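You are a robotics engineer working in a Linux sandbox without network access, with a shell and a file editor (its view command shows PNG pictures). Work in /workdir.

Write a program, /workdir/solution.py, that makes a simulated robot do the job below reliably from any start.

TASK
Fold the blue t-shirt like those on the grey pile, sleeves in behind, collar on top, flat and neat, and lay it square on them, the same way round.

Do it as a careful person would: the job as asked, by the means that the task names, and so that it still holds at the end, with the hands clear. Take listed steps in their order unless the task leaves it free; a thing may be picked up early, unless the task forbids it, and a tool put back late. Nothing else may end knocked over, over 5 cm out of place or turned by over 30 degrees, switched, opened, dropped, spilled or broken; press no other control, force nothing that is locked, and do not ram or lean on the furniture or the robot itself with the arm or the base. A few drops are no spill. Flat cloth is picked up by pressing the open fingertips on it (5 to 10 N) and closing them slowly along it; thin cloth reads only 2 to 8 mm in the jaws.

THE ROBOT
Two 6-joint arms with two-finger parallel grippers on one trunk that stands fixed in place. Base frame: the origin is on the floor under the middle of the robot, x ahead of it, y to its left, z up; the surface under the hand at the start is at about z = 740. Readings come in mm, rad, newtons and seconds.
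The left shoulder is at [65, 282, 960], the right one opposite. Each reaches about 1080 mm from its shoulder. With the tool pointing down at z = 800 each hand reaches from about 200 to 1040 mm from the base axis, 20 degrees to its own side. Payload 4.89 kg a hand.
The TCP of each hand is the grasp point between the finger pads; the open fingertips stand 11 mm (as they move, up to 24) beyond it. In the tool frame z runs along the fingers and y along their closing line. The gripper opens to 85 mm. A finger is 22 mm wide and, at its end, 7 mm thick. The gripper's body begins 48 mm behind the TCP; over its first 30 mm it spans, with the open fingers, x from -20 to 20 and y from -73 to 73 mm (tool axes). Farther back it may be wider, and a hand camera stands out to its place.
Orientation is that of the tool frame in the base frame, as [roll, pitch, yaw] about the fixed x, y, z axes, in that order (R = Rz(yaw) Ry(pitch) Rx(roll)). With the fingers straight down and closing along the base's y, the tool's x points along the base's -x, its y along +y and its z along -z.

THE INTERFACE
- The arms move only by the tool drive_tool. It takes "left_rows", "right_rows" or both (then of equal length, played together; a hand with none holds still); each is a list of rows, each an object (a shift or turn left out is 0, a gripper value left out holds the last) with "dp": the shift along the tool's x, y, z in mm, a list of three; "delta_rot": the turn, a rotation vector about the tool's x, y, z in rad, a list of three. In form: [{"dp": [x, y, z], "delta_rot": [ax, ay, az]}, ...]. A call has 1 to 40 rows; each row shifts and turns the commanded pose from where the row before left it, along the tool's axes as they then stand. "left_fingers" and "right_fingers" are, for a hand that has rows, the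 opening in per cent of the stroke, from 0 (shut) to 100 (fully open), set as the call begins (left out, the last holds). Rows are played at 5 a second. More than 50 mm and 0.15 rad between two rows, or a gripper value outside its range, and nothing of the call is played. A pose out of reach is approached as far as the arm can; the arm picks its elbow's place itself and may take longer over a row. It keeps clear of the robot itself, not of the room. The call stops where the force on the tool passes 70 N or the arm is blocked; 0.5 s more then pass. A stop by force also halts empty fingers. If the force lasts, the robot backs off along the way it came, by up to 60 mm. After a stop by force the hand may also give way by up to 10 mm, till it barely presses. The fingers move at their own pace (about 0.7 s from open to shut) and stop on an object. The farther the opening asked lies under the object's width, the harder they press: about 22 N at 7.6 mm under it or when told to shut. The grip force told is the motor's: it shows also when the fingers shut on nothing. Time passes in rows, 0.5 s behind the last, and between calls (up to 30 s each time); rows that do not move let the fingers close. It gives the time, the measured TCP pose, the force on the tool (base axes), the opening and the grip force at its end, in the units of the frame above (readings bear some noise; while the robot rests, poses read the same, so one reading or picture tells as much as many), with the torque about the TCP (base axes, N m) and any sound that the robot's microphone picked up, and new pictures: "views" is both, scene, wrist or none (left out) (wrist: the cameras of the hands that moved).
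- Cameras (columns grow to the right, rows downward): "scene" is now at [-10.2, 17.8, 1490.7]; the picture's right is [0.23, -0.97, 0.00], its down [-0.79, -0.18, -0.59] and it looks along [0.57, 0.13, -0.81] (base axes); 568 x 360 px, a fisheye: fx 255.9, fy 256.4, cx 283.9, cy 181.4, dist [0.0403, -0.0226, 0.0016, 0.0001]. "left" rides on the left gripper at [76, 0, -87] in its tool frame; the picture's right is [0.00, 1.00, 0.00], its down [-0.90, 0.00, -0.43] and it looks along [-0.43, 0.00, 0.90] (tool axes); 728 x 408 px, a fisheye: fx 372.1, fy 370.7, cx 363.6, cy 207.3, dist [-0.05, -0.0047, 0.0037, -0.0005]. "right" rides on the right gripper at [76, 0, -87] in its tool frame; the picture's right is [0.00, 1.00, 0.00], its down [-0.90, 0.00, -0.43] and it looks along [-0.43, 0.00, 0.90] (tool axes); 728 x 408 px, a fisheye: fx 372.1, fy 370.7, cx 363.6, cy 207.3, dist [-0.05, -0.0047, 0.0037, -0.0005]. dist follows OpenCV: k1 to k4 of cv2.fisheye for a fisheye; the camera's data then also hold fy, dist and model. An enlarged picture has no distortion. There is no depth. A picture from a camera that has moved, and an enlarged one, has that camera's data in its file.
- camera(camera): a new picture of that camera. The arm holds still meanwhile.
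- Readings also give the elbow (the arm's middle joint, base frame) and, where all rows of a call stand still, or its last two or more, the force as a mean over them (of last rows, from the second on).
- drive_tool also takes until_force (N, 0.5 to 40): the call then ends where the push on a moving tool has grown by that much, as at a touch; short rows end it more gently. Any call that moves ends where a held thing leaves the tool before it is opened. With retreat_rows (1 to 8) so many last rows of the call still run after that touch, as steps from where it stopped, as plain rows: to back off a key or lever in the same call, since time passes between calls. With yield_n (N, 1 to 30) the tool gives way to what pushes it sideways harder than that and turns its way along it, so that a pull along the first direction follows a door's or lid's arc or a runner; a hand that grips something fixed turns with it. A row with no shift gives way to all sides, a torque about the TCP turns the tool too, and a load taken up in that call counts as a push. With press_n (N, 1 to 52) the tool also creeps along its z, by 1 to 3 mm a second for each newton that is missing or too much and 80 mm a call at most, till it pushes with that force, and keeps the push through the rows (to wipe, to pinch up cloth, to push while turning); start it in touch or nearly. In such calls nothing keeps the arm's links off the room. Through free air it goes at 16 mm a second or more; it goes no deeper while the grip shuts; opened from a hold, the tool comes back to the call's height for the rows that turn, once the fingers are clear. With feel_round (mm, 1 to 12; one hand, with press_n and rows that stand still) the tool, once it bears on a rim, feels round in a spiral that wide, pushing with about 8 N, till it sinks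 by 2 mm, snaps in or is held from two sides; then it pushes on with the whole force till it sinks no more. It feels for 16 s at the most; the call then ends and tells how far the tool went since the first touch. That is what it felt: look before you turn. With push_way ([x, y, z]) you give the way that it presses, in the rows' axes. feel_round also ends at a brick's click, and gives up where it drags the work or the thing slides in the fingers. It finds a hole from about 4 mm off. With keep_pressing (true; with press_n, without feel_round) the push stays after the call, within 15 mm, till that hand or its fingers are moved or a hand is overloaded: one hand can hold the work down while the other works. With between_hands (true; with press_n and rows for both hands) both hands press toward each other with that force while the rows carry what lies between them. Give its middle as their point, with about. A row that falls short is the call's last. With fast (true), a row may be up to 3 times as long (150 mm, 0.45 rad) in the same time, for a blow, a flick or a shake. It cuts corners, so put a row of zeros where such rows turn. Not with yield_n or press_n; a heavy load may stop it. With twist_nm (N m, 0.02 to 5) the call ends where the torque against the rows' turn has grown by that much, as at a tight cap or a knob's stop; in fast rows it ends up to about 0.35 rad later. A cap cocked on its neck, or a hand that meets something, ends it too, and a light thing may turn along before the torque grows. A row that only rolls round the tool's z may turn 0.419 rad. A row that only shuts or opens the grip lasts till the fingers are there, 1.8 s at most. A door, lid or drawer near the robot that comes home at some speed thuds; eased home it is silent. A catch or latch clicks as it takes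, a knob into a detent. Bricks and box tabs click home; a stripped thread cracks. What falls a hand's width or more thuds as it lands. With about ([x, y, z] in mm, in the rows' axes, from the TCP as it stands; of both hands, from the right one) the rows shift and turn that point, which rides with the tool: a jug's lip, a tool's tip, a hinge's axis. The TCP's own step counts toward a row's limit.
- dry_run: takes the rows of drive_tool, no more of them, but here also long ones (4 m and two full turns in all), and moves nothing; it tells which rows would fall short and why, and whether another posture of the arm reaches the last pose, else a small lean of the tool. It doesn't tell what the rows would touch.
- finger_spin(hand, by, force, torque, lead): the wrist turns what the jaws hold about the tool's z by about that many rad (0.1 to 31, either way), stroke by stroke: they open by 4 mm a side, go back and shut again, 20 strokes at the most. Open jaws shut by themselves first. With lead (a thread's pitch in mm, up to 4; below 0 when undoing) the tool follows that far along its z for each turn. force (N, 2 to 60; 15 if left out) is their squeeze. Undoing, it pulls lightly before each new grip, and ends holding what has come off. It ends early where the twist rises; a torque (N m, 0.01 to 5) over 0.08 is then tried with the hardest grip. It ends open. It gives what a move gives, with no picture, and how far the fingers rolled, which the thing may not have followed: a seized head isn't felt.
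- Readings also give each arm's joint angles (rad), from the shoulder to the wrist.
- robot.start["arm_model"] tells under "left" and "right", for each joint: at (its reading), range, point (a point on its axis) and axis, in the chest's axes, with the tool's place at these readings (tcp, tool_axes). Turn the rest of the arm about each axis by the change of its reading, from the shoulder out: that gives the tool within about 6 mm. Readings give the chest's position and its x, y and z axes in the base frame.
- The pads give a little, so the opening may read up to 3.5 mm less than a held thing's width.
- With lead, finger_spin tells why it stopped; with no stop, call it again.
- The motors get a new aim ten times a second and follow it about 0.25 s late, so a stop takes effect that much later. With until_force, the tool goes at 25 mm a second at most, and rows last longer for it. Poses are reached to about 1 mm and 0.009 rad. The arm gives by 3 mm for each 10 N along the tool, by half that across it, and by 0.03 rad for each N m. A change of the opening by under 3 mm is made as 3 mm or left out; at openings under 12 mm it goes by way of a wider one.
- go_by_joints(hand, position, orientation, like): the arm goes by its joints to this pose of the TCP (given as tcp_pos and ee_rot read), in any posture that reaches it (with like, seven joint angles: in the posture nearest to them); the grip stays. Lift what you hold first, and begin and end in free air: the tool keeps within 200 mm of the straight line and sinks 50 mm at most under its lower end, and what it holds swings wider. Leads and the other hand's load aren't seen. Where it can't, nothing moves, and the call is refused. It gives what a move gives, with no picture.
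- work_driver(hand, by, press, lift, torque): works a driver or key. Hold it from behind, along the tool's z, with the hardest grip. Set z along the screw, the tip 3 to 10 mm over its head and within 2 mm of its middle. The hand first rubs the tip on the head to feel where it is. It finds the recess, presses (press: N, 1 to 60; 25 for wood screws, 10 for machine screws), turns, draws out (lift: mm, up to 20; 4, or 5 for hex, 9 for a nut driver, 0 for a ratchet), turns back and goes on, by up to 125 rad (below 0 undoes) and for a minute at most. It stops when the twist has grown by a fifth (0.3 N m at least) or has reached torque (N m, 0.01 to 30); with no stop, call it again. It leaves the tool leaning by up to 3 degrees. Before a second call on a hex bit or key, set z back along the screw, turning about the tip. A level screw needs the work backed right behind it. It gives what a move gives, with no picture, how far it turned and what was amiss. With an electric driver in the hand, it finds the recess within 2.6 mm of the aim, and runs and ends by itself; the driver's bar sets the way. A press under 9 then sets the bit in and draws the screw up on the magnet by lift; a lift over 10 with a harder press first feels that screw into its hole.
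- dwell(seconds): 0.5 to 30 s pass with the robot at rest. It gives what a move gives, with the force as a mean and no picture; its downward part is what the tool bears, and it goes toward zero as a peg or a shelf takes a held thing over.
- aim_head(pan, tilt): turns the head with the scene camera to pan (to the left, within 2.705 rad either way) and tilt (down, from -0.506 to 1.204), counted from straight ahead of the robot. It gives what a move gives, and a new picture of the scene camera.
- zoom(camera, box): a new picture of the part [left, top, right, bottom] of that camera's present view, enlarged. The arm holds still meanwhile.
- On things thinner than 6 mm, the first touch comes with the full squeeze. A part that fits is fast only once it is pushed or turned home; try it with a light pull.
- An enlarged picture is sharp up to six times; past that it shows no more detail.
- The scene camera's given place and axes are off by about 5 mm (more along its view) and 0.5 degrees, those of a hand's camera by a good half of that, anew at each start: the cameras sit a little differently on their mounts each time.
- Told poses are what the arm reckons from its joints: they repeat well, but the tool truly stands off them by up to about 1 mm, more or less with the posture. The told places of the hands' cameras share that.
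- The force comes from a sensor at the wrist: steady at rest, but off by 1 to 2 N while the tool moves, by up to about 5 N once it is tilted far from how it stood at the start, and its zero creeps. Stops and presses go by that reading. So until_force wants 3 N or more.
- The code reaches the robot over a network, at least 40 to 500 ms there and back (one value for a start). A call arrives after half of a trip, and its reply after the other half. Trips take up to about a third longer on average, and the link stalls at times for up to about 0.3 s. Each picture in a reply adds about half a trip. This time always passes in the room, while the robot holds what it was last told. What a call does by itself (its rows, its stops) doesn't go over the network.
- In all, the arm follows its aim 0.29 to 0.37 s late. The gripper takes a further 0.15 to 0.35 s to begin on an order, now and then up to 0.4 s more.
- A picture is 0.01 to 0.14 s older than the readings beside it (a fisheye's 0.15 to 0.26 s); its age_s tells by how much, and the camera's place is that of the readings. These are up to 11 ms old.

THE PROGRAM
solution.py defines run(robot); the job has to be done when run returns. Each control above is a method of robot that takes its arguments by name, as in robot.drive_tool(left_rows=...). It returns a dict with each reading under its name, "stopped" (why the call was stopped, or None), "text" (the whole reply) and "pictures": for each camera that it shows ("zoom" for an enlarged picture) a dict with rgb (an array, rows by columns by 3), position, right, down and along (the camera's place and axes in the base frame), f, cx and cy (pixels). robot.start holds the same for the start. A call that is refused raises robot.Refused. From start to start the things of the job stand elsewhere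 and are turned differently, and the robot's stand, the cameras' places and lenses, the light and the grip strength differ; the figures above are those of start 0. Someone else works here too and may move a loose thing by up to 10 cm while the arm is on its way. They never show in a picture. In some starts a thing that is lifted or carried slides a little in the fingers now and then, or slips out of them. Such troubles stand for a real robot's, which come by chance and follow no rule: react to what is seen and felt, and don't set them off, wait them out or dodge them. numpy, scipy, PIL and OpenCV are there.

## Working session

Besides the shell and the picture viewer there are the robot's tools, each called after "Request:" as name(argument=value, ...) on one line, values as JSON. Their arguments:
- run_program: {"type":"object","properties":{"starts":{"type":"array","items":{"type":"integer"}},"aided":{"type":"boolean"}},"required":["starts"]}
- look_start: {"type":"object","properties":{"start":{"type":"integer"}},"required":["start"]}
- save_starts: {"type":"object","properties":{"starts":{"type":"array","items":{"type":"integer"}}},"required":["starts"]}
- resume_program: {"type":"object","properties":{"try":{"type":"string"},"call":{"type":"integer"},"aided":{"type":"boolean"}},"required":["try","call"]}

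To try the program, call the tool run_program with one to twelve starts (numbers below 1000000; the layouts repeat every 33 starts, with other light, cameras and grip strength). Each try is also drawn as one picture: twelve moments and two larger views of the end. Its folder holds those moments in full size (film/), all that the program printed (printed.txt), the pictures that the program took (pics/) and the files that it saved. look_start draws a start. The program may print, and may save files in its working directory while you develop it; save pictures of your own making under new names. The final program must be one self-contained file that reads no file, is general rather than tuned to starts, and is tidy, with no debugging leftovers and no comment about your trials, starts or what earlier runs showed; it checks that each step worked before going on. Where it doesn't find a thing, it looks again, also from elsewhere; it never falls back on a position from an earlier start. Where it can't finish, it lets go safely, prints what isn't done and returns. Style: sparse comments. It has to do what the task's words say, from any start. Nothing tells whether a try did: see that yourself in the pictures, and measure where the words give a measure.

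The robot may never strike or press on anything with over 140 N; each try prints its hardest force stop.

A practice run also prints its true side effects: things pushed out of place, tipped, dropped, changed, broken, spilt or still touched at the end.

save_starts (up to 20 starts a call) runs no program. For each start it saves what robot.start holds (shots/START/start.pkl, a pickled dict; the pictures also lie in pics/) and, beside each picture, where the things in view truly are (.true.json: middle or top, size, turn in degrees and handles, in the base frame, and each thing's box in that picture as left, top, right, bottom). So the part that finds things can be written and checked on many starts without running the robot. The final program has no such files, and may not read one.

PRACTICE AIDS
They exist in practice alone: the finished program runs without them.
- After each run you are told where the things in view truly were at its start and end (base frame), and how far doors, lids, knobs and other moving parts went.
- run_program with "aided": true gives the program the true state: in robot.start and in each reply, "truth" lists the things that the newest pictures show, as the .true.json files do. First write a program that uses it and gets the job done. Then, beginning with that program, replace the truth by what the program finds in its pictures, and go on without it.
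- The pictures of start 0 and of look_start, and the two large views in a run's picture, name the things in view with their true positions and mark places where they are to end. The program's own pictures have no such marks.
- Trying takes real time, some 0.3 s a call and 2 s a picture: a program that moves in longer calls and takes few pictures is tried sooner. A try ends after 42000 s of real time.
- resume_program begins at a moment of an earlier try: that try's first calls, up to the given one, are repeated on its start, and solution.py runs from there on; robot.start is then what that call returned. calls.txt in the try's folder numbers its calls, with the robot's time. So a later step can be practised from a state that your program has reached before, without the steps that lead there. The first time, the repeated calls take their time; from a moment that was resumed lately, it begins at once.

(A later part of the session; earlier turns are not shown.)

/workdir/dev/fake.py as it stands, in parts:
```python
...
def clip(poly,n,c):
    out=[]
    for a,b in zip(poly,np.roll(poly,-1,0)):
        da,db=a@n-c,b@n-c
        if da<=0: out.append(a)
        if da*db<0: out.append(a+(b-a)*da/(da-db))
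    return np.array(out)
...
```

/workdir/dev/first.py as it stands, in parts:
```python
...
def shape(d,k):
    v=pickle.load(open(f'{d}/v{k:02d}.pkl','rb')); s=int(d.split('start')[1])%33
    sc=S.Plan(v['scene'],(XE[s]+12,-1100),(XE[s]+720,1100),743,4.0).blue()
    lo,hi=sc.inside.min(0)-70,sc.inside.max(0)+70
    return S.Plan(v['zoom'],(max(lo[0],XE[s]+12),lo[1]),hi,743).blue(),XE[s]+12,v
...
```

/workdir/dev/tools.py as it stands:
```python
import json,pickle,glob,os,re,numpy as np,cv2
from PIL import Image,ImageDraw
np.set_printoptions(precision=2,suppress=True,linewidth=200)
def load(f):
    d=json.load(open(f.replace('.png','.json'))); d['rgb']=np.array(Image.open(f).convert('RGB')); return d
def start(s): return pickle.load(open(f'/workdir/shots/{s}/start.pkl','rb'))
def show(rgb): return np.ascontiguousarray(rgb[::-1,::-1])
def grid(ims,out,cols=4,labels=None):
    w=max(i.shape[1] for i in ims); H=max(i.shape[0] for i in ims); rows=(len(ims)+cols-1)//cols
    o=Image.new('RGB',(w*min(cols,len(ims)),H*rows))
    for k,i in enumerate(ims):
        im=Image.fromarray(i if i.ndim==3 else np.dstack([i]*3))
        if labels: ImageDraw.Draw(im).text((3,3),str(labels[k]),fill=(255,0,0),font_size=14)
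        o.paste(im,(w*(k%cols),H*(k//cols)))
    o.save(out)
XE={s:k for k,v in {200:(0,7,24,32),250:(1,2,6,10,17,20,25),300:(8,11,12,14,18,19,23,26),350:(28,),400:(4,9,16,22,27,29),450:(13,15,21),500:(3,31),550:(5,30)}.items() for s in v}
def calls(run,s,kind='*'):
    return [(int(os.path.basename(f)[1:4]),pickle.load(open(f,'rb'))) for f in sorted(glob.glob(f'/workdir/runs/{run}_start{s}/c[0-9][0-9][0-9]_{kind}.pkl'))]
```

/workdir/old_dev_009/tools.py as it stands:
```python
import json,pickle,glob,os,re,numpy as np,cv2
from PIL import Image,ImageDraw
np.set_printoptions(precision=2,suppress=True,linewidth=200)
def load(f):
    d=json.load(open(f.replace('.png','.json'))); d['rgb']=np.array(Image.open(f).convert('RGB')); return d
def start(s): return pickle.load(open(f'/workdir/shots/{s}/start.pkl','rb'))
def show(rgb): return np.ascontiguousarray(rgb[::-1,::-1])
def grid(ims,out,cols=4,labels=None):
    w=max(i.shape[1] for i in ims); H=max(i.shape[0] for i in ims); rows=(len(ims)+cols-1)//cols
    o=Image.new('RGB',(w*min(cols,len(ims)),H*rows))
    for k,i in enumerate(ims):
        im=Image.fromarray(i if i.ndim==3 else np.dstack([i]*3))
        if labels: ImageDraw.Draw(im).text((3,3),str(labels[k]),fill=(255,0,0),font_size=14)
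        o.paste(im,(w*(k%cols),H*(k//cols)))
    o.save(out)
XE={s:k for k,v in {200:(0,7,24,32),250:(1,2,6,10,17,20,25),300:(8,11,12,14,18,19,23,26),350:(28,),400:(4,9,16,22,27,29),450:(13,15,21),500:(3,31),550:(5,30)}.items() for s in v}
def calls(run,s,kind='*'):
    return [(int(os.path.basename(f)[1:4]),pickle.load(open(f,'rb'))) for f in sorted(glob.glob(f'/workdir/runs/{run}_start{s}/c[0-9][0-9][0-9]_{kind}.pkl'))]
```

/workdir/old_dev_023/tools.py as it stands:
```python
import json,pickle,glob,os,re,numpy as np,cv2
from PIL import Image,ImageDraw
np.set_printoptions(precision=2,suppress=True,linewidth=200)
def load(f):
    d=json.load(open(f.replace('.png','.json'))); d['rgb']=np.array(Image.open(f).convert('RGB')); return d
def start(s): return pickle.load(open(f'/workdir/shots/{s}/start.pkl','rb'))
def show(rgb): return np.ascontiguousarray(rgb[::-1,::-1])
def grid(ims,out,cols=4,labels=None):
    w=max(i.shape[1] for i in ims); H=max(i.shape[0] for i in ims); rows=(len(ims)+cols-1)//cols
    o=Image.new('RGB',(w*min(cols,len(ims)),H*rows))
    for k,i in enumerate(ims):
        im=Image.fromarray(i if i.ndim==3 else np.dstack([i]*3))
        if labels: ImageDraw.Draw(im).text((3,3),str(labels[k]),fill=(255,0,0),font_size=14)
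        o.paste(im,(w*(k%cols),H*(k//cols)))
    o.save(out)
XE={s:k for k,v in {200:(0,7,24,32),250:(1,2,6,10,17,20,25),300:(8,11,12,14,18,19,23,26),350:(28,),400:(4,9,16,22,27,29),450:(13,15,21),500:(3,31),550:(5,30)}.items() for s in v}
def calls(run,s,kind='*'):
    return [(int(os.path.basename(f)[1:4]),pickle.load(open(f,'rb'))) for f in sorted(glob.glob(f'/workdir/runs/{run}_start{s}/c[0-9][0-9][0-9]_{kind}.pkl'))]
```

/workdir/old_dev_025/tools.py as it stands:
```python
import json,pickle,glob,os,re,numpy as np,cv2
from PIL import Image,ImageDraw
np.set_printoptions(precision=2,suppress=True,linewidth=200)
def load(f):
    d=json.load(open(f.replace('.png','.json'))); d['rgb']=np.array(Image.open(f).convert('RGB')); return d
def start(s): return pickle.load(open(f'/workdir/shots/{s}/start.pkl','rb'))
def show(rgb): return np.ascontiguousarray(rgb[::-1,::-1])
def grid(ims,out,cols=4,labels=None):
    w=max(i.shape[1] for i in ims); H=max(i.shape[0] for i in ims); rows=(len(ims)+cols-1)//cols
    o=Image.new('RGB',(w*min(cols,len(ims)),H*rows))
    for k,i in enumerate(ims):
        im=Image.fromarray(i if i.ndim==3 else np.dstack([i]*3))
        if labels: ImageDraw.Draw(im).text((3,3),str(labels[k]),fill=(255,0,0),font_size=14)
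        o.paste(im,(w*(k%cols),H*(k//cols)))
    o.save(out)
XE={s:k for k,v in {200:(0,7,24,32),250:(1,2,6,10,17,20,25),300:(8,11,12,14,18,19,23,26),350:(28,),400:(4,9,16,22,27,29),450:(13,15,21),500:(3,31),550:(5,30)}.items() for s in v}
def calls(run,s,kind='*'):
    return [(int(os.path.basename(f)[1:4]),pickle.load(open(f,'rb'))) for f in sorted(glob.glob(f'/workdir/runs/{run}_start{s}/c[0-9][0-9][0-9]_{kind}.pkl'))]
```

View /workdir/runs/031_start195/film.png

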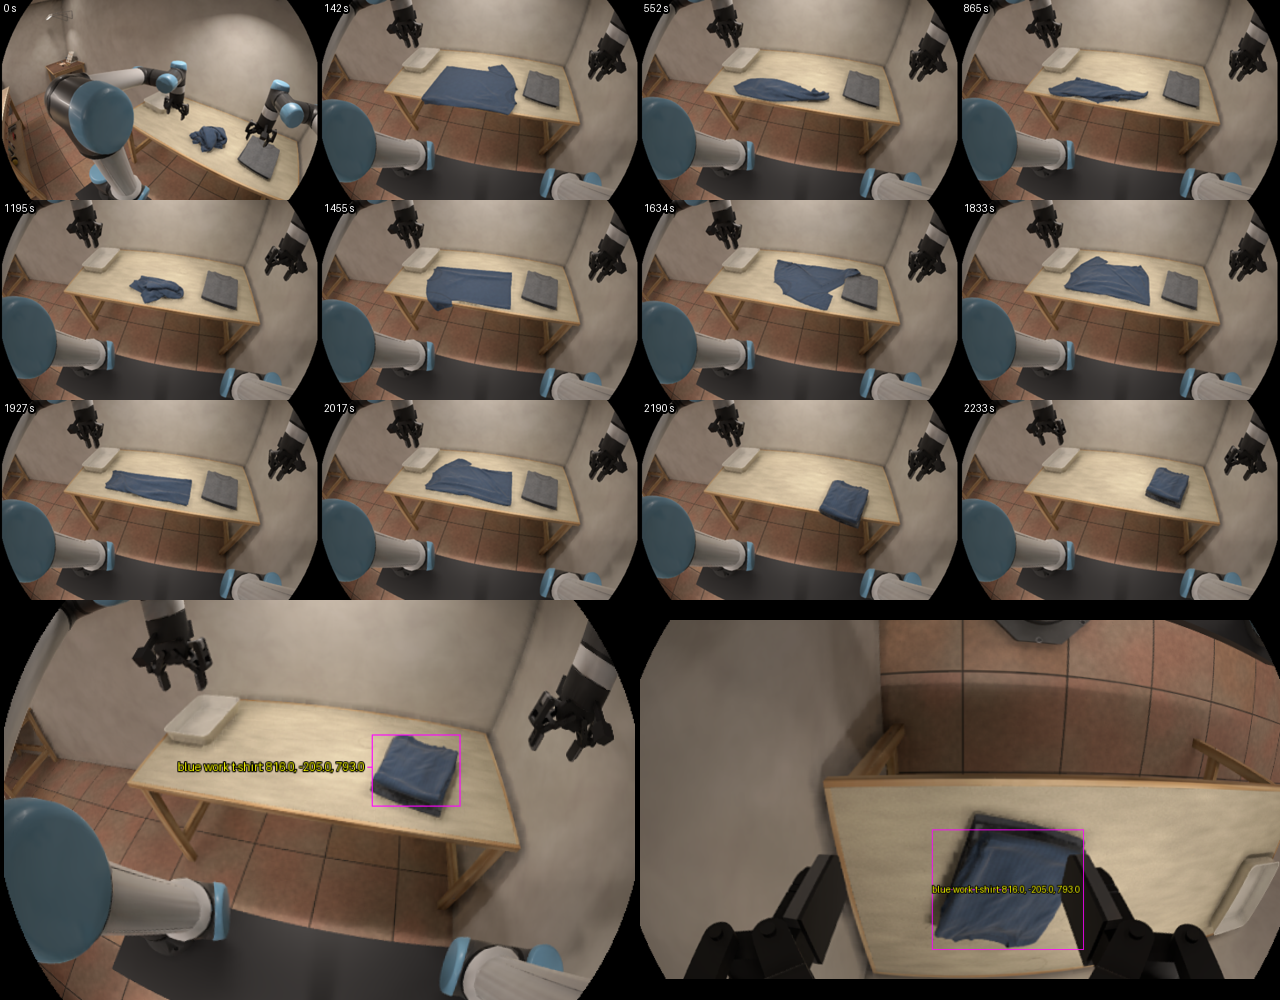

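```bash
cd /workdir; python dev/ends3.py 031 165 168 169 175 178 183 187 190 193 195
```

```text
165 size 308 x 382 beyond median side: left 12 right 8 fold end 6 collar off -3 camera aside 159
168 size 287 x 370 beyond median side: left 10 right 6 fold end 2 collar off 16 camera aside 164
169 size 302 x 375 beyond median side: left 8 right 16 fold end 4 collar off 2 camera aside 168
175 size 296 x 371 beyond median side: left 13 right 11 fold end 9 collar off -1 camera aside 165
178 size 298 x 358 beyond median side: left 9 right 6 fold end 4 collar off 4 camera aside 159
183 size 282 x 368 beyond median side: left 5 right 8 fold end 2 collar off -2 camera aside 177
187 size 289 x 359 beyond median side: left 13 right 7 fold end 1 collar off -0 camera aside 159
190 size 277 x 381 beyond median side: left 8 right 5 fold end 1 collar off -3 camera aside 152
193 size 304 x 360 beyond median side: left 6 right 6 fold end 1 collar off -12 camera aside 165
195 size 286 x 368 beyond median side: left 10 right 5 fold end 2 collar off 3 camera aside 147
```

View /workdir/pics/a.png

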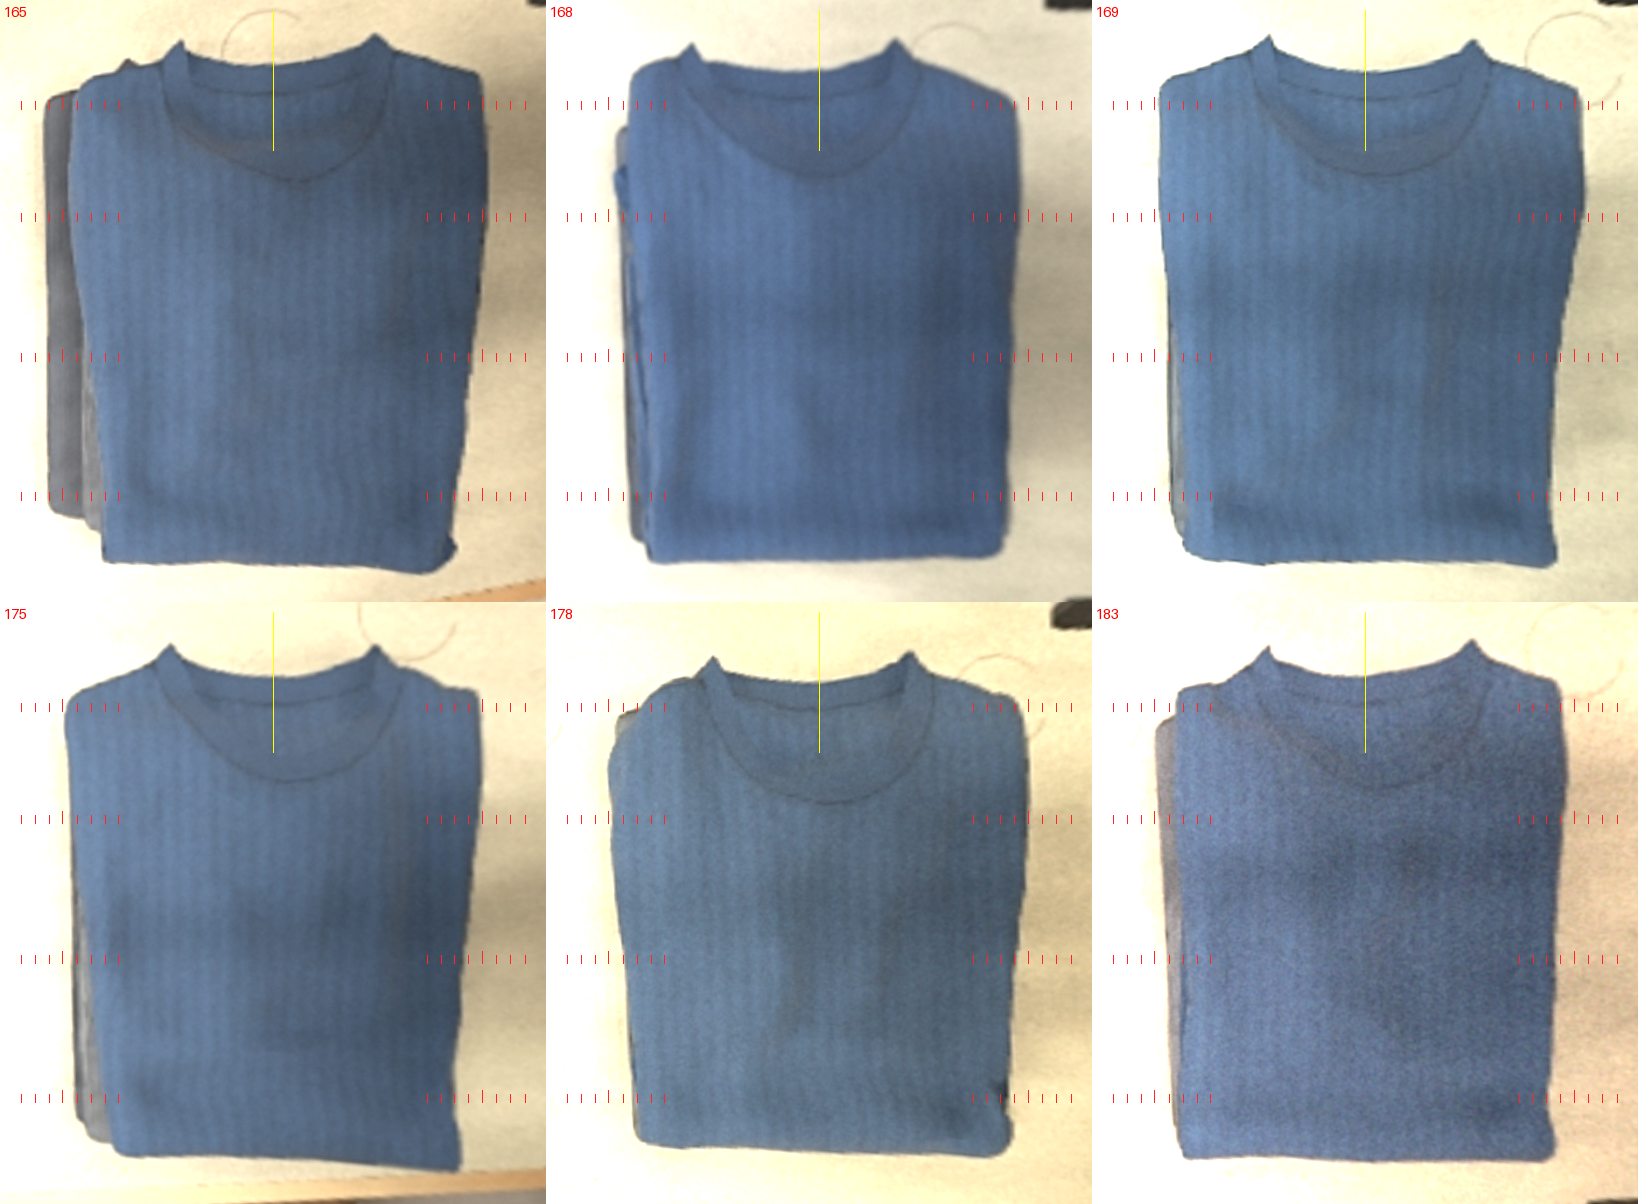

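View /workdir/pics/b.png

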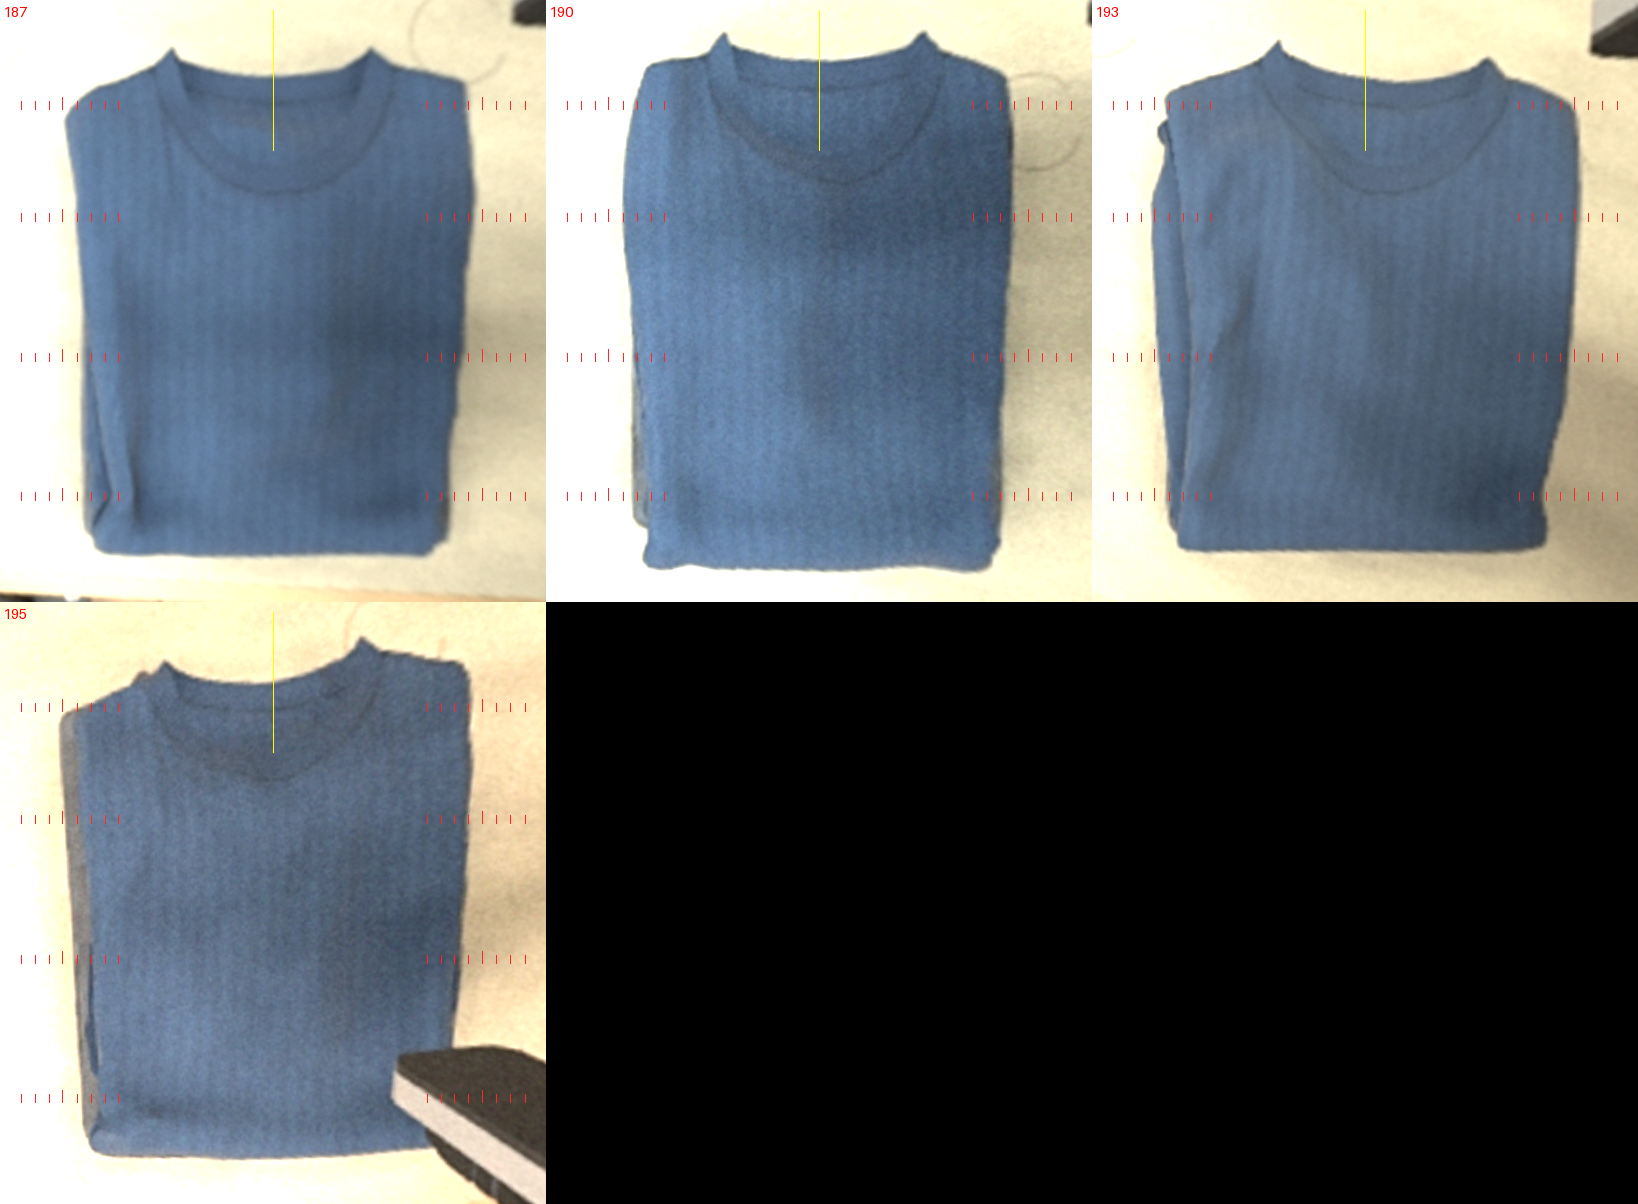

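```bash
cd /workdir; ls runs/031_start195/pics | sort -n | grep png | tail -14; tail -22 runs/031_start195/calls.txt; grep -n -i "stop\|force" runs/031_start165/calls.txt | head; ls runs/031_start165 runs/031_start165/film; cat dev/prim.py; cat dev/overs.py
```

```text
755_right.png
761_right.png
762_scene.png
764_left.png
764_right.png
772_scene.png
773_zoom.png
774_right.png
780_right.png
786_right.png
787_scene.png
788_zoom.png
789_right.png
790_scene.png
735 2175.3 s drive_tool
736 2182.5 s drive_tool
737 2186.5 s drive_tool
738 2190.0 s drive_tool
739 2190.4 s zoom
740 2192.8 s drive_tool
741 2194.0 s drive_tool
742 2197.4 s drive_tool
743 2198.6 s drive_tool
744 2201.3 s drive_tool
745 2205.1 s drive_tool
746 2208.9 s drive_tool
747 2212.0 s drive_tool
748 2214.2 s drive_tool
749 2215.5 s drive_tool
750 2218.2 s drive_tool
751 2220.8 s drive_tool
752 2224.1 s drive_tool
753 2227.1 s drive_tool
754 2227.5 s zoom
755 2230.9 s drive_tool
756 2233.2 s drive_tool
runs/031_start165:
calls.txt
film
film.png
pics
printed.txt
solution.py

runs/031_start165/film:
00_0s.png
01_49s.png
02_95s.png
03_163s.png
04_245s.png
05_347s.png
06_438s.png
07_527s.png
08_617s.png
09_742s.png
10_852s.png
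11_928s.png


# A place to pinch, the heading of the closing line, the play in that heading, and for a point of cloth the way to its tip.
Spot = namedtuple("Spot", "xy line slack outward", defaults=(0.0, None))


class Hands:
    """Moves of one hand or both, checked against the reach, the room and each other."""

    PARKED = {"left": pose([420, 380, 1270], 0.0), "right": pose([380, -330, 1270], 0.0)}
    HOVER, PRESS = 210.0, 9.0
    # Distances from an arm's base between which a hand can pinch upright, and up to which it can leaning.
    NEAREST, UPRIGHT, LEANING = 335.0, 885.0, 995.0
    LEANS = np.array([[0, 0]] + [0.15 * k * way(a) for k in range(1, 10) for a in np.arange(12) * np.pi / 6])
    PITCHES = np.arange(-12, 13) * 0.1

    def __init__(self, robot):
        self.robot = robot
        self.body = Body(robot)
        self.room = Room(robot, self.body)
        self.holding = set()
        self.doubts = self.misses = self.berth = 0

    def fits(self, hand, v, spare=12.0):
        return self.body.reaches(hand, v, spare) and self.room.clear(*self.body.balls(hand, v))

    def apart(self, poses, by=12.0):
        return len(poses) < 2 or self.body.gap(poses) > by + self.berth

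    def free(self, legs, start=None):
        paths = self.body.paths(legs, start)
        poses = [dict(zip(paths, each)) for each in zip(*paths.values())]
        return all(all(self.fits(h, v, 2.0) for h, v in p.items()) and self.apart(p, 5.0) for p in poses)

    def held(self, hand, tip, yaw, before, roll, back):
        """Poses that point the fingers at tip from that far back, each with its cost and its balls, from those that lean least.

        With roll, the lean about the closing line stays at that, so that the cloth is not twisted in its own plane.
        """
        tip = at(tip, max(tip[2], self.room.lowest(tip[:2])))
        if roll is None:
            poses = tipped(tip, yaw, spun(self.LEANS, self.body.arms[hand].bearing(tip)))
        else:
            poses = tipped(tip, yaw, roll * way(yaw) + np.outer(self.PITCHES, across(way(yaw))))
            poses[:, 3] -= roll * self.PITCHES / 2
        poses[:, :3] -= back * frame(poses)[..., 2]
        costs = np.linalg.norm(poses[:, 4:], axis=1) + 0.6 * np.linalg.norm(poses[:, 4:] - before, axis=1)
        for k in sorted(np.flatnonzero(self.body.reaches(hand, poses)), key=costs.take)[:40]:
            balls = self.body.balls(hand, poses[k])
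            if self.room.clear(*balls):
                yield costs[k], poses[k], balls

    def poses(self, places, height, yaws, before=None, rolls=None, back=0.0):
        """Poses for fingertips at these places, leaning away from each other as far as they must."""
        for count in (1, 30):
            options = [self.held(h, at(xy, TABLE + height), yaws[h], before[h][4:] if before else (0, 0), rolls and rolls[h], back)
                       for h, xy in places.items()]
            options = [list(islice(each, count)) for each in options]
            if not all(options):
                break
            for choice in sorted(product(*options), key=lambda each: sum(c[0] + c[0]**2 for c in each)):
                if len(choice) < 2 or between(choice[0][2], choice[1][2]) > 15 + self.berth:
                    return {h: c[1] for h, c in zip(places, choice)}
        return None

    def legs(self, yaws, *ways, rolls=None):
        """Turns (fingertip places, height, twist, leg options) into legs; None if one is out of reach."""
        legs = []
        for places, height, twist, options in ways:
            poses = self.poses(places, height, {h: yaws[h] + twist for h in places}, legs[-1] if legs else None, rolls)
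            if poses is None:
                return None
            legs.append(dict(poses, **options))
        return legs

    def pinching(self, hand, spot, opening=42.0, above=5.0):
        """Poses on the spot that have both fingertips level, the best first."""
        own = self.body.arms[hand].bearing(spot.xy)
        prefer = own + 0.4 * SIDE[hand]
        ground = self.room.ground(spot.xy)
        options = []
        if np.linalg.norm(spot.xy - self.body.arms[hand].base[:2]) < self.NEAREST:
            return
        for off in np.arange(-6, 7) * 0.26:
            for yaw in own + wrap(spot.line + off + np.array([-0.5, 0.5]) * np.pi - own):
                fingers = spot.xy + np.outer([-1, 1], across(way(yaw))) * (opening / 2 + 4)
                if abs(off) > spot.slack or abs(yaw - own) > 2.8 or fingers[:, 0].min() < self.room.near + 4:
                    continue
                if ground > TABLE or self.room.clearance(fingers).min() > 6:
                    options += [(abs(off) + 0.8 * abs(lean) + 0.2 * abs(yaw - prefer), yaw, lean) for lean in np.arange(-6, 7) * 0.12]
        for _, yaw, lean in sorted(options):
            v = tipped(at(spot.xy, ground + above + 11 * abs(np.sin(lean))), yaw, lean * way(yaw), opening)
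            if self.fits(hand, v, 8.0) and self.fits(hand, v + [0, 0, 50, 0, 0, 0], 2.0):
                yield v

    def grips(self, spots, **how):
        """The ways to pinch all spots at once, each as the poses over them and on them."""
        options = [list(enumerate(islice(self.pinching(h, spot, **how), 20))) for h, spot in spots.items()]
        for choice in sorted(product(*options), key=lambda each: sum(rank for rank, _ in each)):
            low = {h: v for h, (_, v) in zip(spots, choice)}
            places, yaws = {h: s.xy for h, s in spots.items()}, {h: v[3] for h, v in low.items()}
            hover = self.apart(low) and self.poses(places, 0, yaws, low, back=self.HOVER)
            if hover and self.free([hover], raised(low, 50)):
                yield hover, low

    def go(self, *legs, **options):
        b = self.body
        paths = b.paths(legs)
        if len(paths) == 1:
            self.make_way(paths)
        if not all(self.room.off_walls(*b.balls(h, v), 0.0) for h, path in paths.items() for v in path):
            raise Again("the way is not clear")
        arrived = b.play(paths, **options)
        self.berth = min(self.berth + 8 * ("other arm" in b.state["text"] and not arrived), 16)
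        if not arrived and "until_force" not in options:
            raise Again(b.state["stopped"] or "the hands fell short")
        if any(b.read(h, "gripper_width") < 0.7 for h in self.holding):
            raise Again("the shirt slipped from the fingers")

    def aside(self, hand):
        return self.PARKED[hand] + [0, 240 * SIDE[hand], 60, 0, 0, 0]

    def refuge(self, hand, path, home):
        """The nearest pose, from home outward, in which the idle hand is clear of the other one's path."""
        idle = other(hand)
        for out in (0, 120, 240, 360):
            v = home + [0, out * SIDE[idle], out / 4, 0, 0, 0]
            if (not out or self.fits(idle, v)) and min(self.body.gap({hand: p, idle: v}) for p in path) > 35:
                return v
        return None

    def make_way(self, paths):
        b = self.body
        (hand, path), = paths.items()
        idle = other(hand)
        v = None if idle in self.holding else self.refuge(hand, path, b.now[idle])
        if v is not None and np.any(v != b.now[idle]):
            b.play(b.paths([{idle: v}]))

    def park(self, *legs, **options):
        """Takes both hands out of the head camera's view; returns its picture."""
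        b = self.body
        if b.play(b.paths([*legs, self.PARKED]), views="scene", **options):
            return self.room.picture(b.state)
        for hand in ("right", "left", "right"):
            for out in (0, 120):
                up = self.lifted(hand, b.now[hand] + [0, out * SIDE[hand], 0, 0, 0, 0], 60)
                legs = [{hand: b.now[hand], "rows": 4}, {hand: up, "speed": 200}, {hand: self.PARKED[hand]}]
                if b.play(b.paths(legs), **{hand + "_fingers": 50}):
                    break
        return self.room.picture(self.robot.camera(camera="scene"))

    def sink(self, low, height):
        """Goes down to the poses, feeling its way over the last part."""
        self.go(dict({h: self.lifted(h, v, height) for h, v in low.items()}, speed=400))
        self.go(dict(low, speed=100), until_force=15)
        if any(self.body.now[h][2] > v[2] + 25 for h, v in low.items()):
            raise Again("something is in the fingers' way")

    def pinch(self, spots, grip, shape, opening=42.0):
        """Pinches the cloth after checking its place with the hand cameras; returns the fingertips' places."""
        b, (hover, low) = self.body, grip
        self.go(hover, {"rows": 1}, views="wrist", **{h + "_fingers": opening / 0.85 for h in low})
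        shifts = {h: self.misplaced(b.state["pictures"][h], shape, spot) for h, spot in spots.items()}
        self.doubts = self.doubts + 1 if any(s is None for s in shifts.values()) else 0
        if self.doubts % 2:
            raise Again("the shirt is not where it was seen")
        low = {h: v if shifts[h] is None else v + [*shifts[h], 0, 0, 0, 0] for h, v in low.items()}
        if not all(self.fits(h, v, 3.0) for h, v in low.items()):
            low = next(self.grips({h: s._replace(xy=s.xy + low[h][:2] - grip[1][h][:2]) for h, s in spots.items()}, opening=opening), grip)[1]
        flat = [s for h, s in shifts.items() if s is not None and spots[h].outward is None]
        if flat:
            self.room.error += np.mean(flat, 0)
        self.sink(low, 78)
        still = lambda rows: dict({h: b.now[h] for h in low}, rows=rows)
        for _ in range(3):
            self.go(still(3), press_n=self.PRESS)
            if all(b.read(h, "force")[2] > 3 for h in low):
                break
        else:
            raise Again("the fingertips do not bear on the cloth")
        self.holding = set(low)
        shut = {h + "_fingers": 0 for h in low}
        self.go(still(4), press_n=self.PRESS, **shut)
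        held = {h: b.tip(h)[:2] for h in low}
        # Shut again clear of the table, the fingers take a firmer hold.
        self.go(raised({h: b.now[h] for h in low}, 6), {"rows": 1}, **shut)
        return held

    def misplaced(self, picture, shape, spot):
        """By how much the spot has to shift, as a hand camera sees the cloth; None if it looks different."""
        low = max(spot.xy[0] - 400, self.room.near), spot.xy[1] - 400
        seen = Plan(picture, low, spot.xy + 400, shape.plan.z, part=0.56).blue(400)
        if seen is None:
            return None
        if spot.outward is not None:
            inset = np.linalg.norm(spot.outward)
            tip = seen.tip(spot.xy, unit(spot.outward), inset + 54)
            log('   tip', tip)
            return None if tip is None else tip + (inset + 8 * (self.misses % 3)) * seen.inward(tip) - spot.xy
        near = np.argsort(np.linalg.norm(seen.points - spot.xy, axis=1))[:220]
        if len(near) < 12:
            return np.zeros(2)
        shift, _, gaps = settle(seen.points[near], seen.normals[near], shape, np.zeros(2), 0.0, turning=False)
        log('   reg', -shift, len(gaps), np.mean(gaps < 9).round(2))
        return -shift if np.mean(gaps < 9) > 0.45 and np.linalg.norm(shift) < 32 else None

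    def let_go(self, opening=32.0):
        here = {h: self.body.now[h] for h in self.holding}
        self.holding = set()
        up = {h: self.lifted(h, v, 130) for h, v in here.items()}
        return self.park(dict(here, rows=3), dict(raised(here, 30), speed=150), up, **{h + "_fingers": opening / 0.85 for h in here})

    def lifted(self, hand, v, by):
        """The pose that much higher, drawn in where it would be out of reach."""
        inward = -way(self.body.arms[hand].bearing(v))
        for back in range(0, 200, 20):
            up = v + [*(back * inward), by, 0, 0, 0]
            if self.body.reaches(hand, up, 4.0):
                return up
        return v + [0, 0, by, 0, 0, 0]
"""Overhead hand-camera pictures (open fingers, single hand, high) of a try. usage: overs.py run start [first last]"""
import sys; sys.path.insert(0,'/workdir/dev'); sys.path.insert(0,'/workdir')
from tools import *
import solution as S
def num(f): return int(os.path.basename(f).split('_')[0])
def overs(run,s):
    fs=sorted(glob.glob(f'/workdir/runs/{run}_start{s}/pics/*_left.png')+glob.glob(f'/workdir/runs/{run}_start{s}/pics/*_right.png'),key=num)
    out=[]
    for f in fs:
        j=json.load(open(f.replace('.png','.json')))
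        if j['position'][2]>1130 and num(f)>0 and sum(num(g)==num(f) for g in fs)==1: out.append(f)
    return out
if __name__=='__main__':
    run=sys.argv[1]; ims=[]; labs=[]
    for s in sys.argv[2].split(','):
        fs=overs(run,s)
        if len(sys.argv)>3: fs=[f for f in fs if int(sys.argv[3])<=num(f)<=int(sys.argv[4])]
        for f in fs:
            p=load(f); pos=np.array(p['position']); al=np.array(p['along']); c=(pos+al*(779-pos[2])/al[2])[:2]
            c=c+0.25*(pos[:2]-c)
            pl=S.Plan(p,c-280,c+280,779,1.8); im=np.clip(pl.rgb.astype(float)*1.5,0,255).astype(np.uint8).copy()
            i=pl.index(pos[:2]).astype(int); cv2.circle(im,(int(i[1]),int(i[0])),3,(255,0,0),-1)
            ims.append(show(im)); labs.append(f'{s} {os.path.basename(f)[:-4]} {c[0]:.0f},{c[1]:.0f}')
    grid(ims,'/workdir/pics/a.png',6,labs)
```

View /workdir/runs/031_start165/film.png

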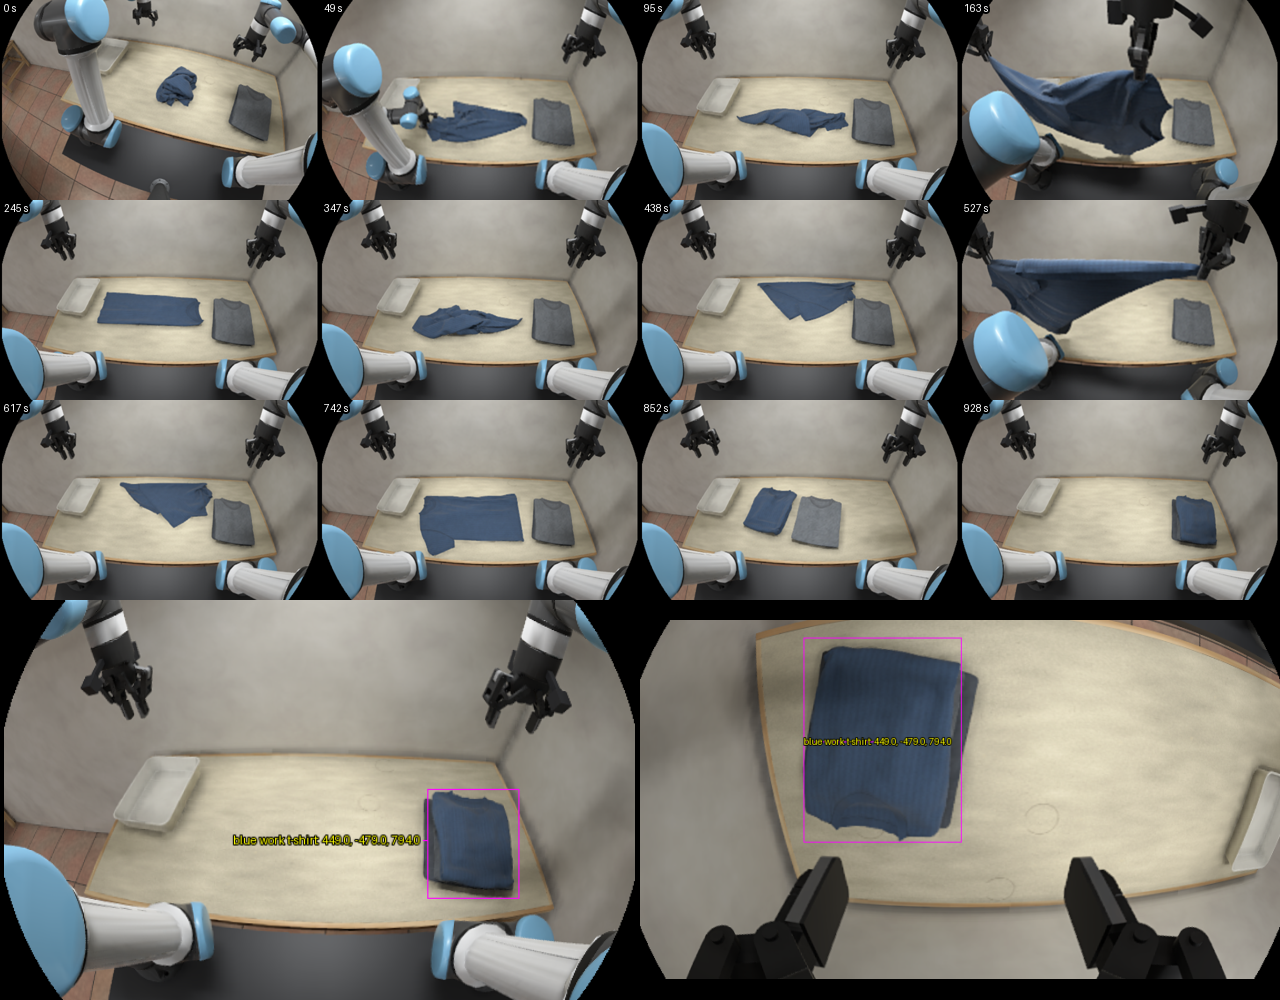

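```bash
cd /workdir; head -30 runs/031_start165/calls.txt | tr '\n' ';'; ls runs/031_start165/pics | grep png | head -20 | tr '\n' ' '; cat dev/body.py dev/room.py; python - <<'E'
import sys; sys.path.insert(0,'dev')
from tools import *
im=np.array(Image.open('runs/031_start165/film/01_49s.png').convert('RGB')); print(im.shape)
ims=[cv2.resize(im,(909,576),interpolation=cv2.INTER_CUBIC)]
for f in ('789_right','788_zoom','774_right'):
    z=np.array(Image.open(f'runs/031_start195/pics/{f}.png').convert('RGB')); k=min(909/z.shape[1],576/z.shape[0]); ims.append(np.clip(cv2.resize(z,None,fx=k,fy=k)*1.5,0,255).astype(np.uint8))
grid(ims,'pics/a.png',2,['165 49s','195 789','195 788','195 774'])
E
```

```text
1 2.4 s drive_tool;2 3.8 s aim_head;3 5.5 s aim_head;4 6.0 s zoom;5 9.1 s drive_tool;6 11.3 s drive_tool;7 11.8 s zoom;8 14.2 s drive_tool;9 15.9 s drive_tool;10 20.8 s drive_tool;11 22.4 s drive_tool;12 29.0 s drive_tool;13 30.3 s drive_tool;14 36.7 s drive_tool;15 40.2 s drive_tool;16 40.7 s zoom;17 43.3 s drive_tool;18 44.8 s drive_tool;19 48.8 s drive_tool;20 50.4 s drive_tool;21 53.4 s drive_tool;22 54.8 s drive_tool;23 60.9 s drive_tool;24 64.5 s drive_tool;25 65.0 s zoom;26 68.1 s drive_tool;27 69.6 s drive_tool;28 73.6 s drive_tool;29 76.2 s drive_tool;30 82.8 s drive_tool;000_left.png 000_right.png 000_scene.png 002_scene.png 003_scene.png 004_zoom.png 005_right.png 006_scene.png 007_zoom.png 008_left.png 018_scene.png 019_zoom.png 020_left.png 030_scene.png 031_zoom.png 032_right.png 043_scene.png 044_zoom.png 045_left.png 045_right.png 

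def pose(p, yaw, lean=(0.0, 0.0)):
    """A hand's pose as x, y, z, yaw and the lean vector, which blend linearly along a path."""
    lean = np.asarray(lean, float)
    return np.concatenate([np.broadcast_to([*p, yaw], (*lean.shape[:-1], 4)), lean], -1)


def tip_length(opening):
    """How far the fingertips stand beyond the TCP."""
    return 57.0 * np.cos(np.arcsin(opening / 114.0 - 0.1045)) - 32.7


def tipped(tip, yaw, lean=(0.0, 0.0), opening=5.0):
    """The pose that has the fingertips at tip."""
    v = pose(tip, yaw, lean)
    v[..., :3] -= tip_length(opening) * frame(v)[..., 2]
    return v


def raised(poses, by):
    return {h: v + [0, 0, by, 0, 0, 0] for h, v in poses.items()}


def between(a, b):
    """The gap between two arms' balls; the robot keeps a wider berth round its upper arms."""
    first, second = (radii + 40 * (radii > 47) for radii in (a[1], b[1]))
    return float(np.min(spatial.distance.cdist(a[0], b[0]) - first[:, None] - second))


class Body:
    def __init__(self, robot):
        self.robot = robot
        self.state = robot.start
        self.arms = {h: Arm(h, robot.start) for h in HANDS}
        self.now = {h: self.measured(h, 0.0) for h in HANDS}

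    def read(self, hand, name):
        return np.array(self.state[f"{hand}_{name}"], float)

    def measured(self, hand, near_yaw):
        R = Rotation.from_euler("xyz", self.read(hand, "ee_rot")).as_matrix()
        lean = np.arccos(np.clip(-R[2, 2], -1, 1)) * unit(R[:2, 2])
        yaw = turn_between(R, frame(pose(np.zeros(3), 0.0, lean)))[2]
        return pose(self.read(hand, "tcp_pos"), near_yaw + wrap(yaw - near_yaw), lean)

    def reaches(self, hand, v, spare=12.0):
        return self.arms[hand].reaches(v, spare)

    def balls(self, hand, v):
        return self.arms[hand].balls(v[:3], frame(v))

    def gap(self, poses):
        return between(*(self.balls(h, poses[h]) for h in HANDS))

    def tip(self, hand):
        return self.now[hand][:3] + tip_length(5.0) * frame(self.now[hand])[:, 2]

    def rows(self, hand, path):
        p = self.read(hand, "tcp_pos")
        R = Rotation.from_euler("xyz", self.read(hand, "ee_rot")).as_matrix()
        rows = []
        for v in path:
            R1 = frame(v)
            rows.append({"dp": (R.T @ (v[:3] - p)).tolist(), "delta_rot": turn_between(R, R1).tolist()})
            p, R = v[:3], R1
        return rows

    def play(self, paths, **options):
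        """Runs one pose a row; returns whether the hands got to the last."""
        count = len(next(iter(paths.values())))
        for first in range(0, count, 40):
            rows = {h + "_rows": self.rows(h, path[first:first + 40]) for h, path in paths.items()}
            fast = any(np.linalg.norm(r["dp"]) > 49 or np.linalg.norm(r["delta_rot"]) > 0.148
                       for each in rows.values() for r in each)
            extra = dict(options, fast=True) if fast else dict(options)
            if first + 40 < count:
                extra.pop("views", None)
            self.state = self.robot.drive_tool(**rows, **extra)
            short = False
            for h, path in paths.items():
                aim = path[min(first + 40, count) - 1]
                seen = self.measured(h, min(path, key=lambda v: np.linalg.norm(v[:3] - self.read(h, "tcp_pos")))[3])
                off = np.linalg.norm(seen[:3] - aim[:3])
                self.now[h] = aim.copy() if off < 3 else seen
                short |= off > 14 and "press_n" not in options
            if self.state["stopped"] or short:
                return False
        return True

    def paths(self, legs, start=None):
        """Each leg maps hands to poses and may set its own speed (mm/s) or number of rows."""
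        hands = [h for h in HANDS if any(h in leg for leg in legs)]
        last = {h: (start or self.now)[h] for h in hands}
        paths = {h: [] for h in hands}
        for leg in legs:
            step = leg.get("speed", 600) / 5
            goal = {h: np.asarray(leg.get(h, last[h]), float) for h in hands}
            count = leg.get("rows", 1)
            for h in hands:
                d = goal[h] - last[h]
                swing = (abs(d[3]) + np.hypot(d[4], d[5])) / np.clip(step / 300, 0.13, 0.4)
                count = max(count, int(np.ceil(max(np.linalg.norm(d[:3]) / step, swing))))
            for h in hands:
                paths[h] += [last[h] + (goal[h] - last[h]) * (i + 1) / count for i in range(count)]
            last = goal
        return paths


    """A step did not go as planned, and a new look has to decide what comes next."""


class Hopeless(Exception):
    """The job cannot be finished."""


class Room:
    """What the head camera tells about the table and the things on it."""

    def __init__(self, robot, body):
        self.robot, self.body = robot, body
        self.error = np.zeros(2)
        self.near = self.far = self.right = self.pile = self.plan = None
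        self.other = False

    def picture(self, reply, camera="scene"):
        picture = reply["pictures"][camera]
        return dict(picture, position=np.asarray(picture["position"], float) + at(self.error, 0))

    def hidden(self):
        return tuple(map(np.concatenate, zip(*(self.body.balls(h, self.body.now[h]) for h in HANDS))))

    def survey(self):
        """Finds the blue shirt, turns the head to it and finds the table's edges."""
        pan = self.robot.start["head pan, tilt"][0]
        for pan in (pan, 0.0, -0.6, 0.6):
            scene = self.picture(self.robot.aim_head(pan=float(pan), tilt=0.87))
            shirt = Plan(scene, (150, -1300), (1350, 1300), TABLE, 4.0, self.hidden()).blue()
            if shirt is None:
                continue
            pan = heading(shirt.centre + [100, -30])
            scene = self.picture(self.robot.aim_head(pan=float(pan), tilt=0.87))
            plan = Plan(scene, shirt.centre - [520, 600], shirt.centre + [600, 600], TABLE, 4.0, self.hidden())
            near, far = table_edges(plan, shirt.centre)
            if self.near is None and near is not None and far is not None and far - near > 450:
                self.near, self.far, self.middle = near, far, float(shirt.centre[1])
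                plan = Plan(scene, (near, self.middle - 1150), (far + 30, self.middle + 300), TABLE, 4.0, self.hidden())
                self.right = table_end(plan, self.middle - 550) or self.middle - 720
            if self.near is not None:
                return scene
        raise Hopeless("the blue shirt or the table was not found")

    def whole(self, z):
        return Plan(self.scene, (self.near, self.middle - 950), (self.far + 30, self.middle + 950), z, 4.0, self.hidden())

    def close(self, points, z, margin=70):
        """An enlarged plan of the place that the points cover."""
        low, high = points.min(0) - margin, points.max(0) + margin
        ring = points[cv2.convexHull(points.astype(np.float32), returnPoints=False)[:, 0]]
        ring = (ring[:, None] + margin * way(np.arange(8) * np.pi / 4).T).reshape(-1, 2)
        u, v, _ = project(self.scene, np.c_[ring, np.full(len(ring), z)])
        rows, columns = self.scene["rgb"].shape[:2]
        box = [max(0, u.min()), max(0, v.min()), min(columns - 1, u.max()), min(rows - 1, v.max())]
        self.zoom = self.picture(self.robot.zoom(camera="scene", box=[int(c) for c in box]), "zoom")
        return Plan(self.zoom, (max(low[0], self.near), low[1]), high, z, 2.0, self.hidden())

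    def update(self, scene):
        self.scene = scene
        plan = self.plan = self.whole(PILE_TOP - 17)
        self.grey = plan.grey()
        pile = np.zeros(plan.seen.shape, bool) if self.grey is None else self.grey.mask
        self.from_pile = plan.distance(pile if self.pile is None else pile | plan.filled(self.pile.corners()))
        high = self.whole(TUB_TOP - 5)
        cloth = cv2.dilate((high.tint < -0.13).astype(np.uint8) & (high.light < -0.4), disc(7)) > 0
        other = (ndimage.uniform_filter(high.tint, 3) < -0.036) & ~cloth & (high.xy[..., 0] < self.far - 125)
        other = (other | (self.other & (cloth | ~high.seen))) & (self.from_pile > 12)
        self.other = cv2.morphologyEx(other.astype(np.uint8), cv2.MORPH_OPEN, disc(7)) > 0
        # The wall shows through behind the tub, so its far part is taken as continued.
        self.from_other = plan.distance(ndimage.maximum_filter1d(self.other, 21, axis=0, origin=10)) - 10

    def clearance(self, xy):
        return np.minimum(self.plan.read(self.from_pile, xy), self.plan.read(self.from_other, xy))

    def ground(self, xy):
        return PILE_TOP if self.plan.read(self.from_pile, xy) < 0 else TABLE

    def lowest(self, xy):
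        """How low shut fingertips can go there without meeting anything."""
        layers = (self.from_other, TUB_TOP), (self.from_pile, PILE_TOP)
        return next((top + 10 for layer, top in layers if self.plan.read(layer, xy) < 20), TABLE)

    def off_walls(self, centres, radii, margin=8.0):
        if self.right is None:
            return True
        x, y = centres[:, 0], centres[:, 1]
        return not np.any((x + radii > self.far - margin) | ((y - radii < self.right + margin) & (x > 250)))

    def clear(self, centres, radii, pile=True):
        """Whether an arm's balls keep off the walls and, but for the fingers, off the table and what stands on it."""
        under = np.r_[centres[:-1, 2] - radii[:-1], np.inf]
        if not self.off_walls(centres, radii, 18.0) or under.min() < TABLE + 2:
            return False
        for layer, top in ((self.from_other, TUB_TOP + 4), (self.from_pile, PILE_TOP + 4))[:1 + pile]:
            low = under < top
            if low.any() and np.any(self.plan.read(layer, centres[low, :2]) < radii[low]):
                return False
        return True
(400, 640, 3)
```

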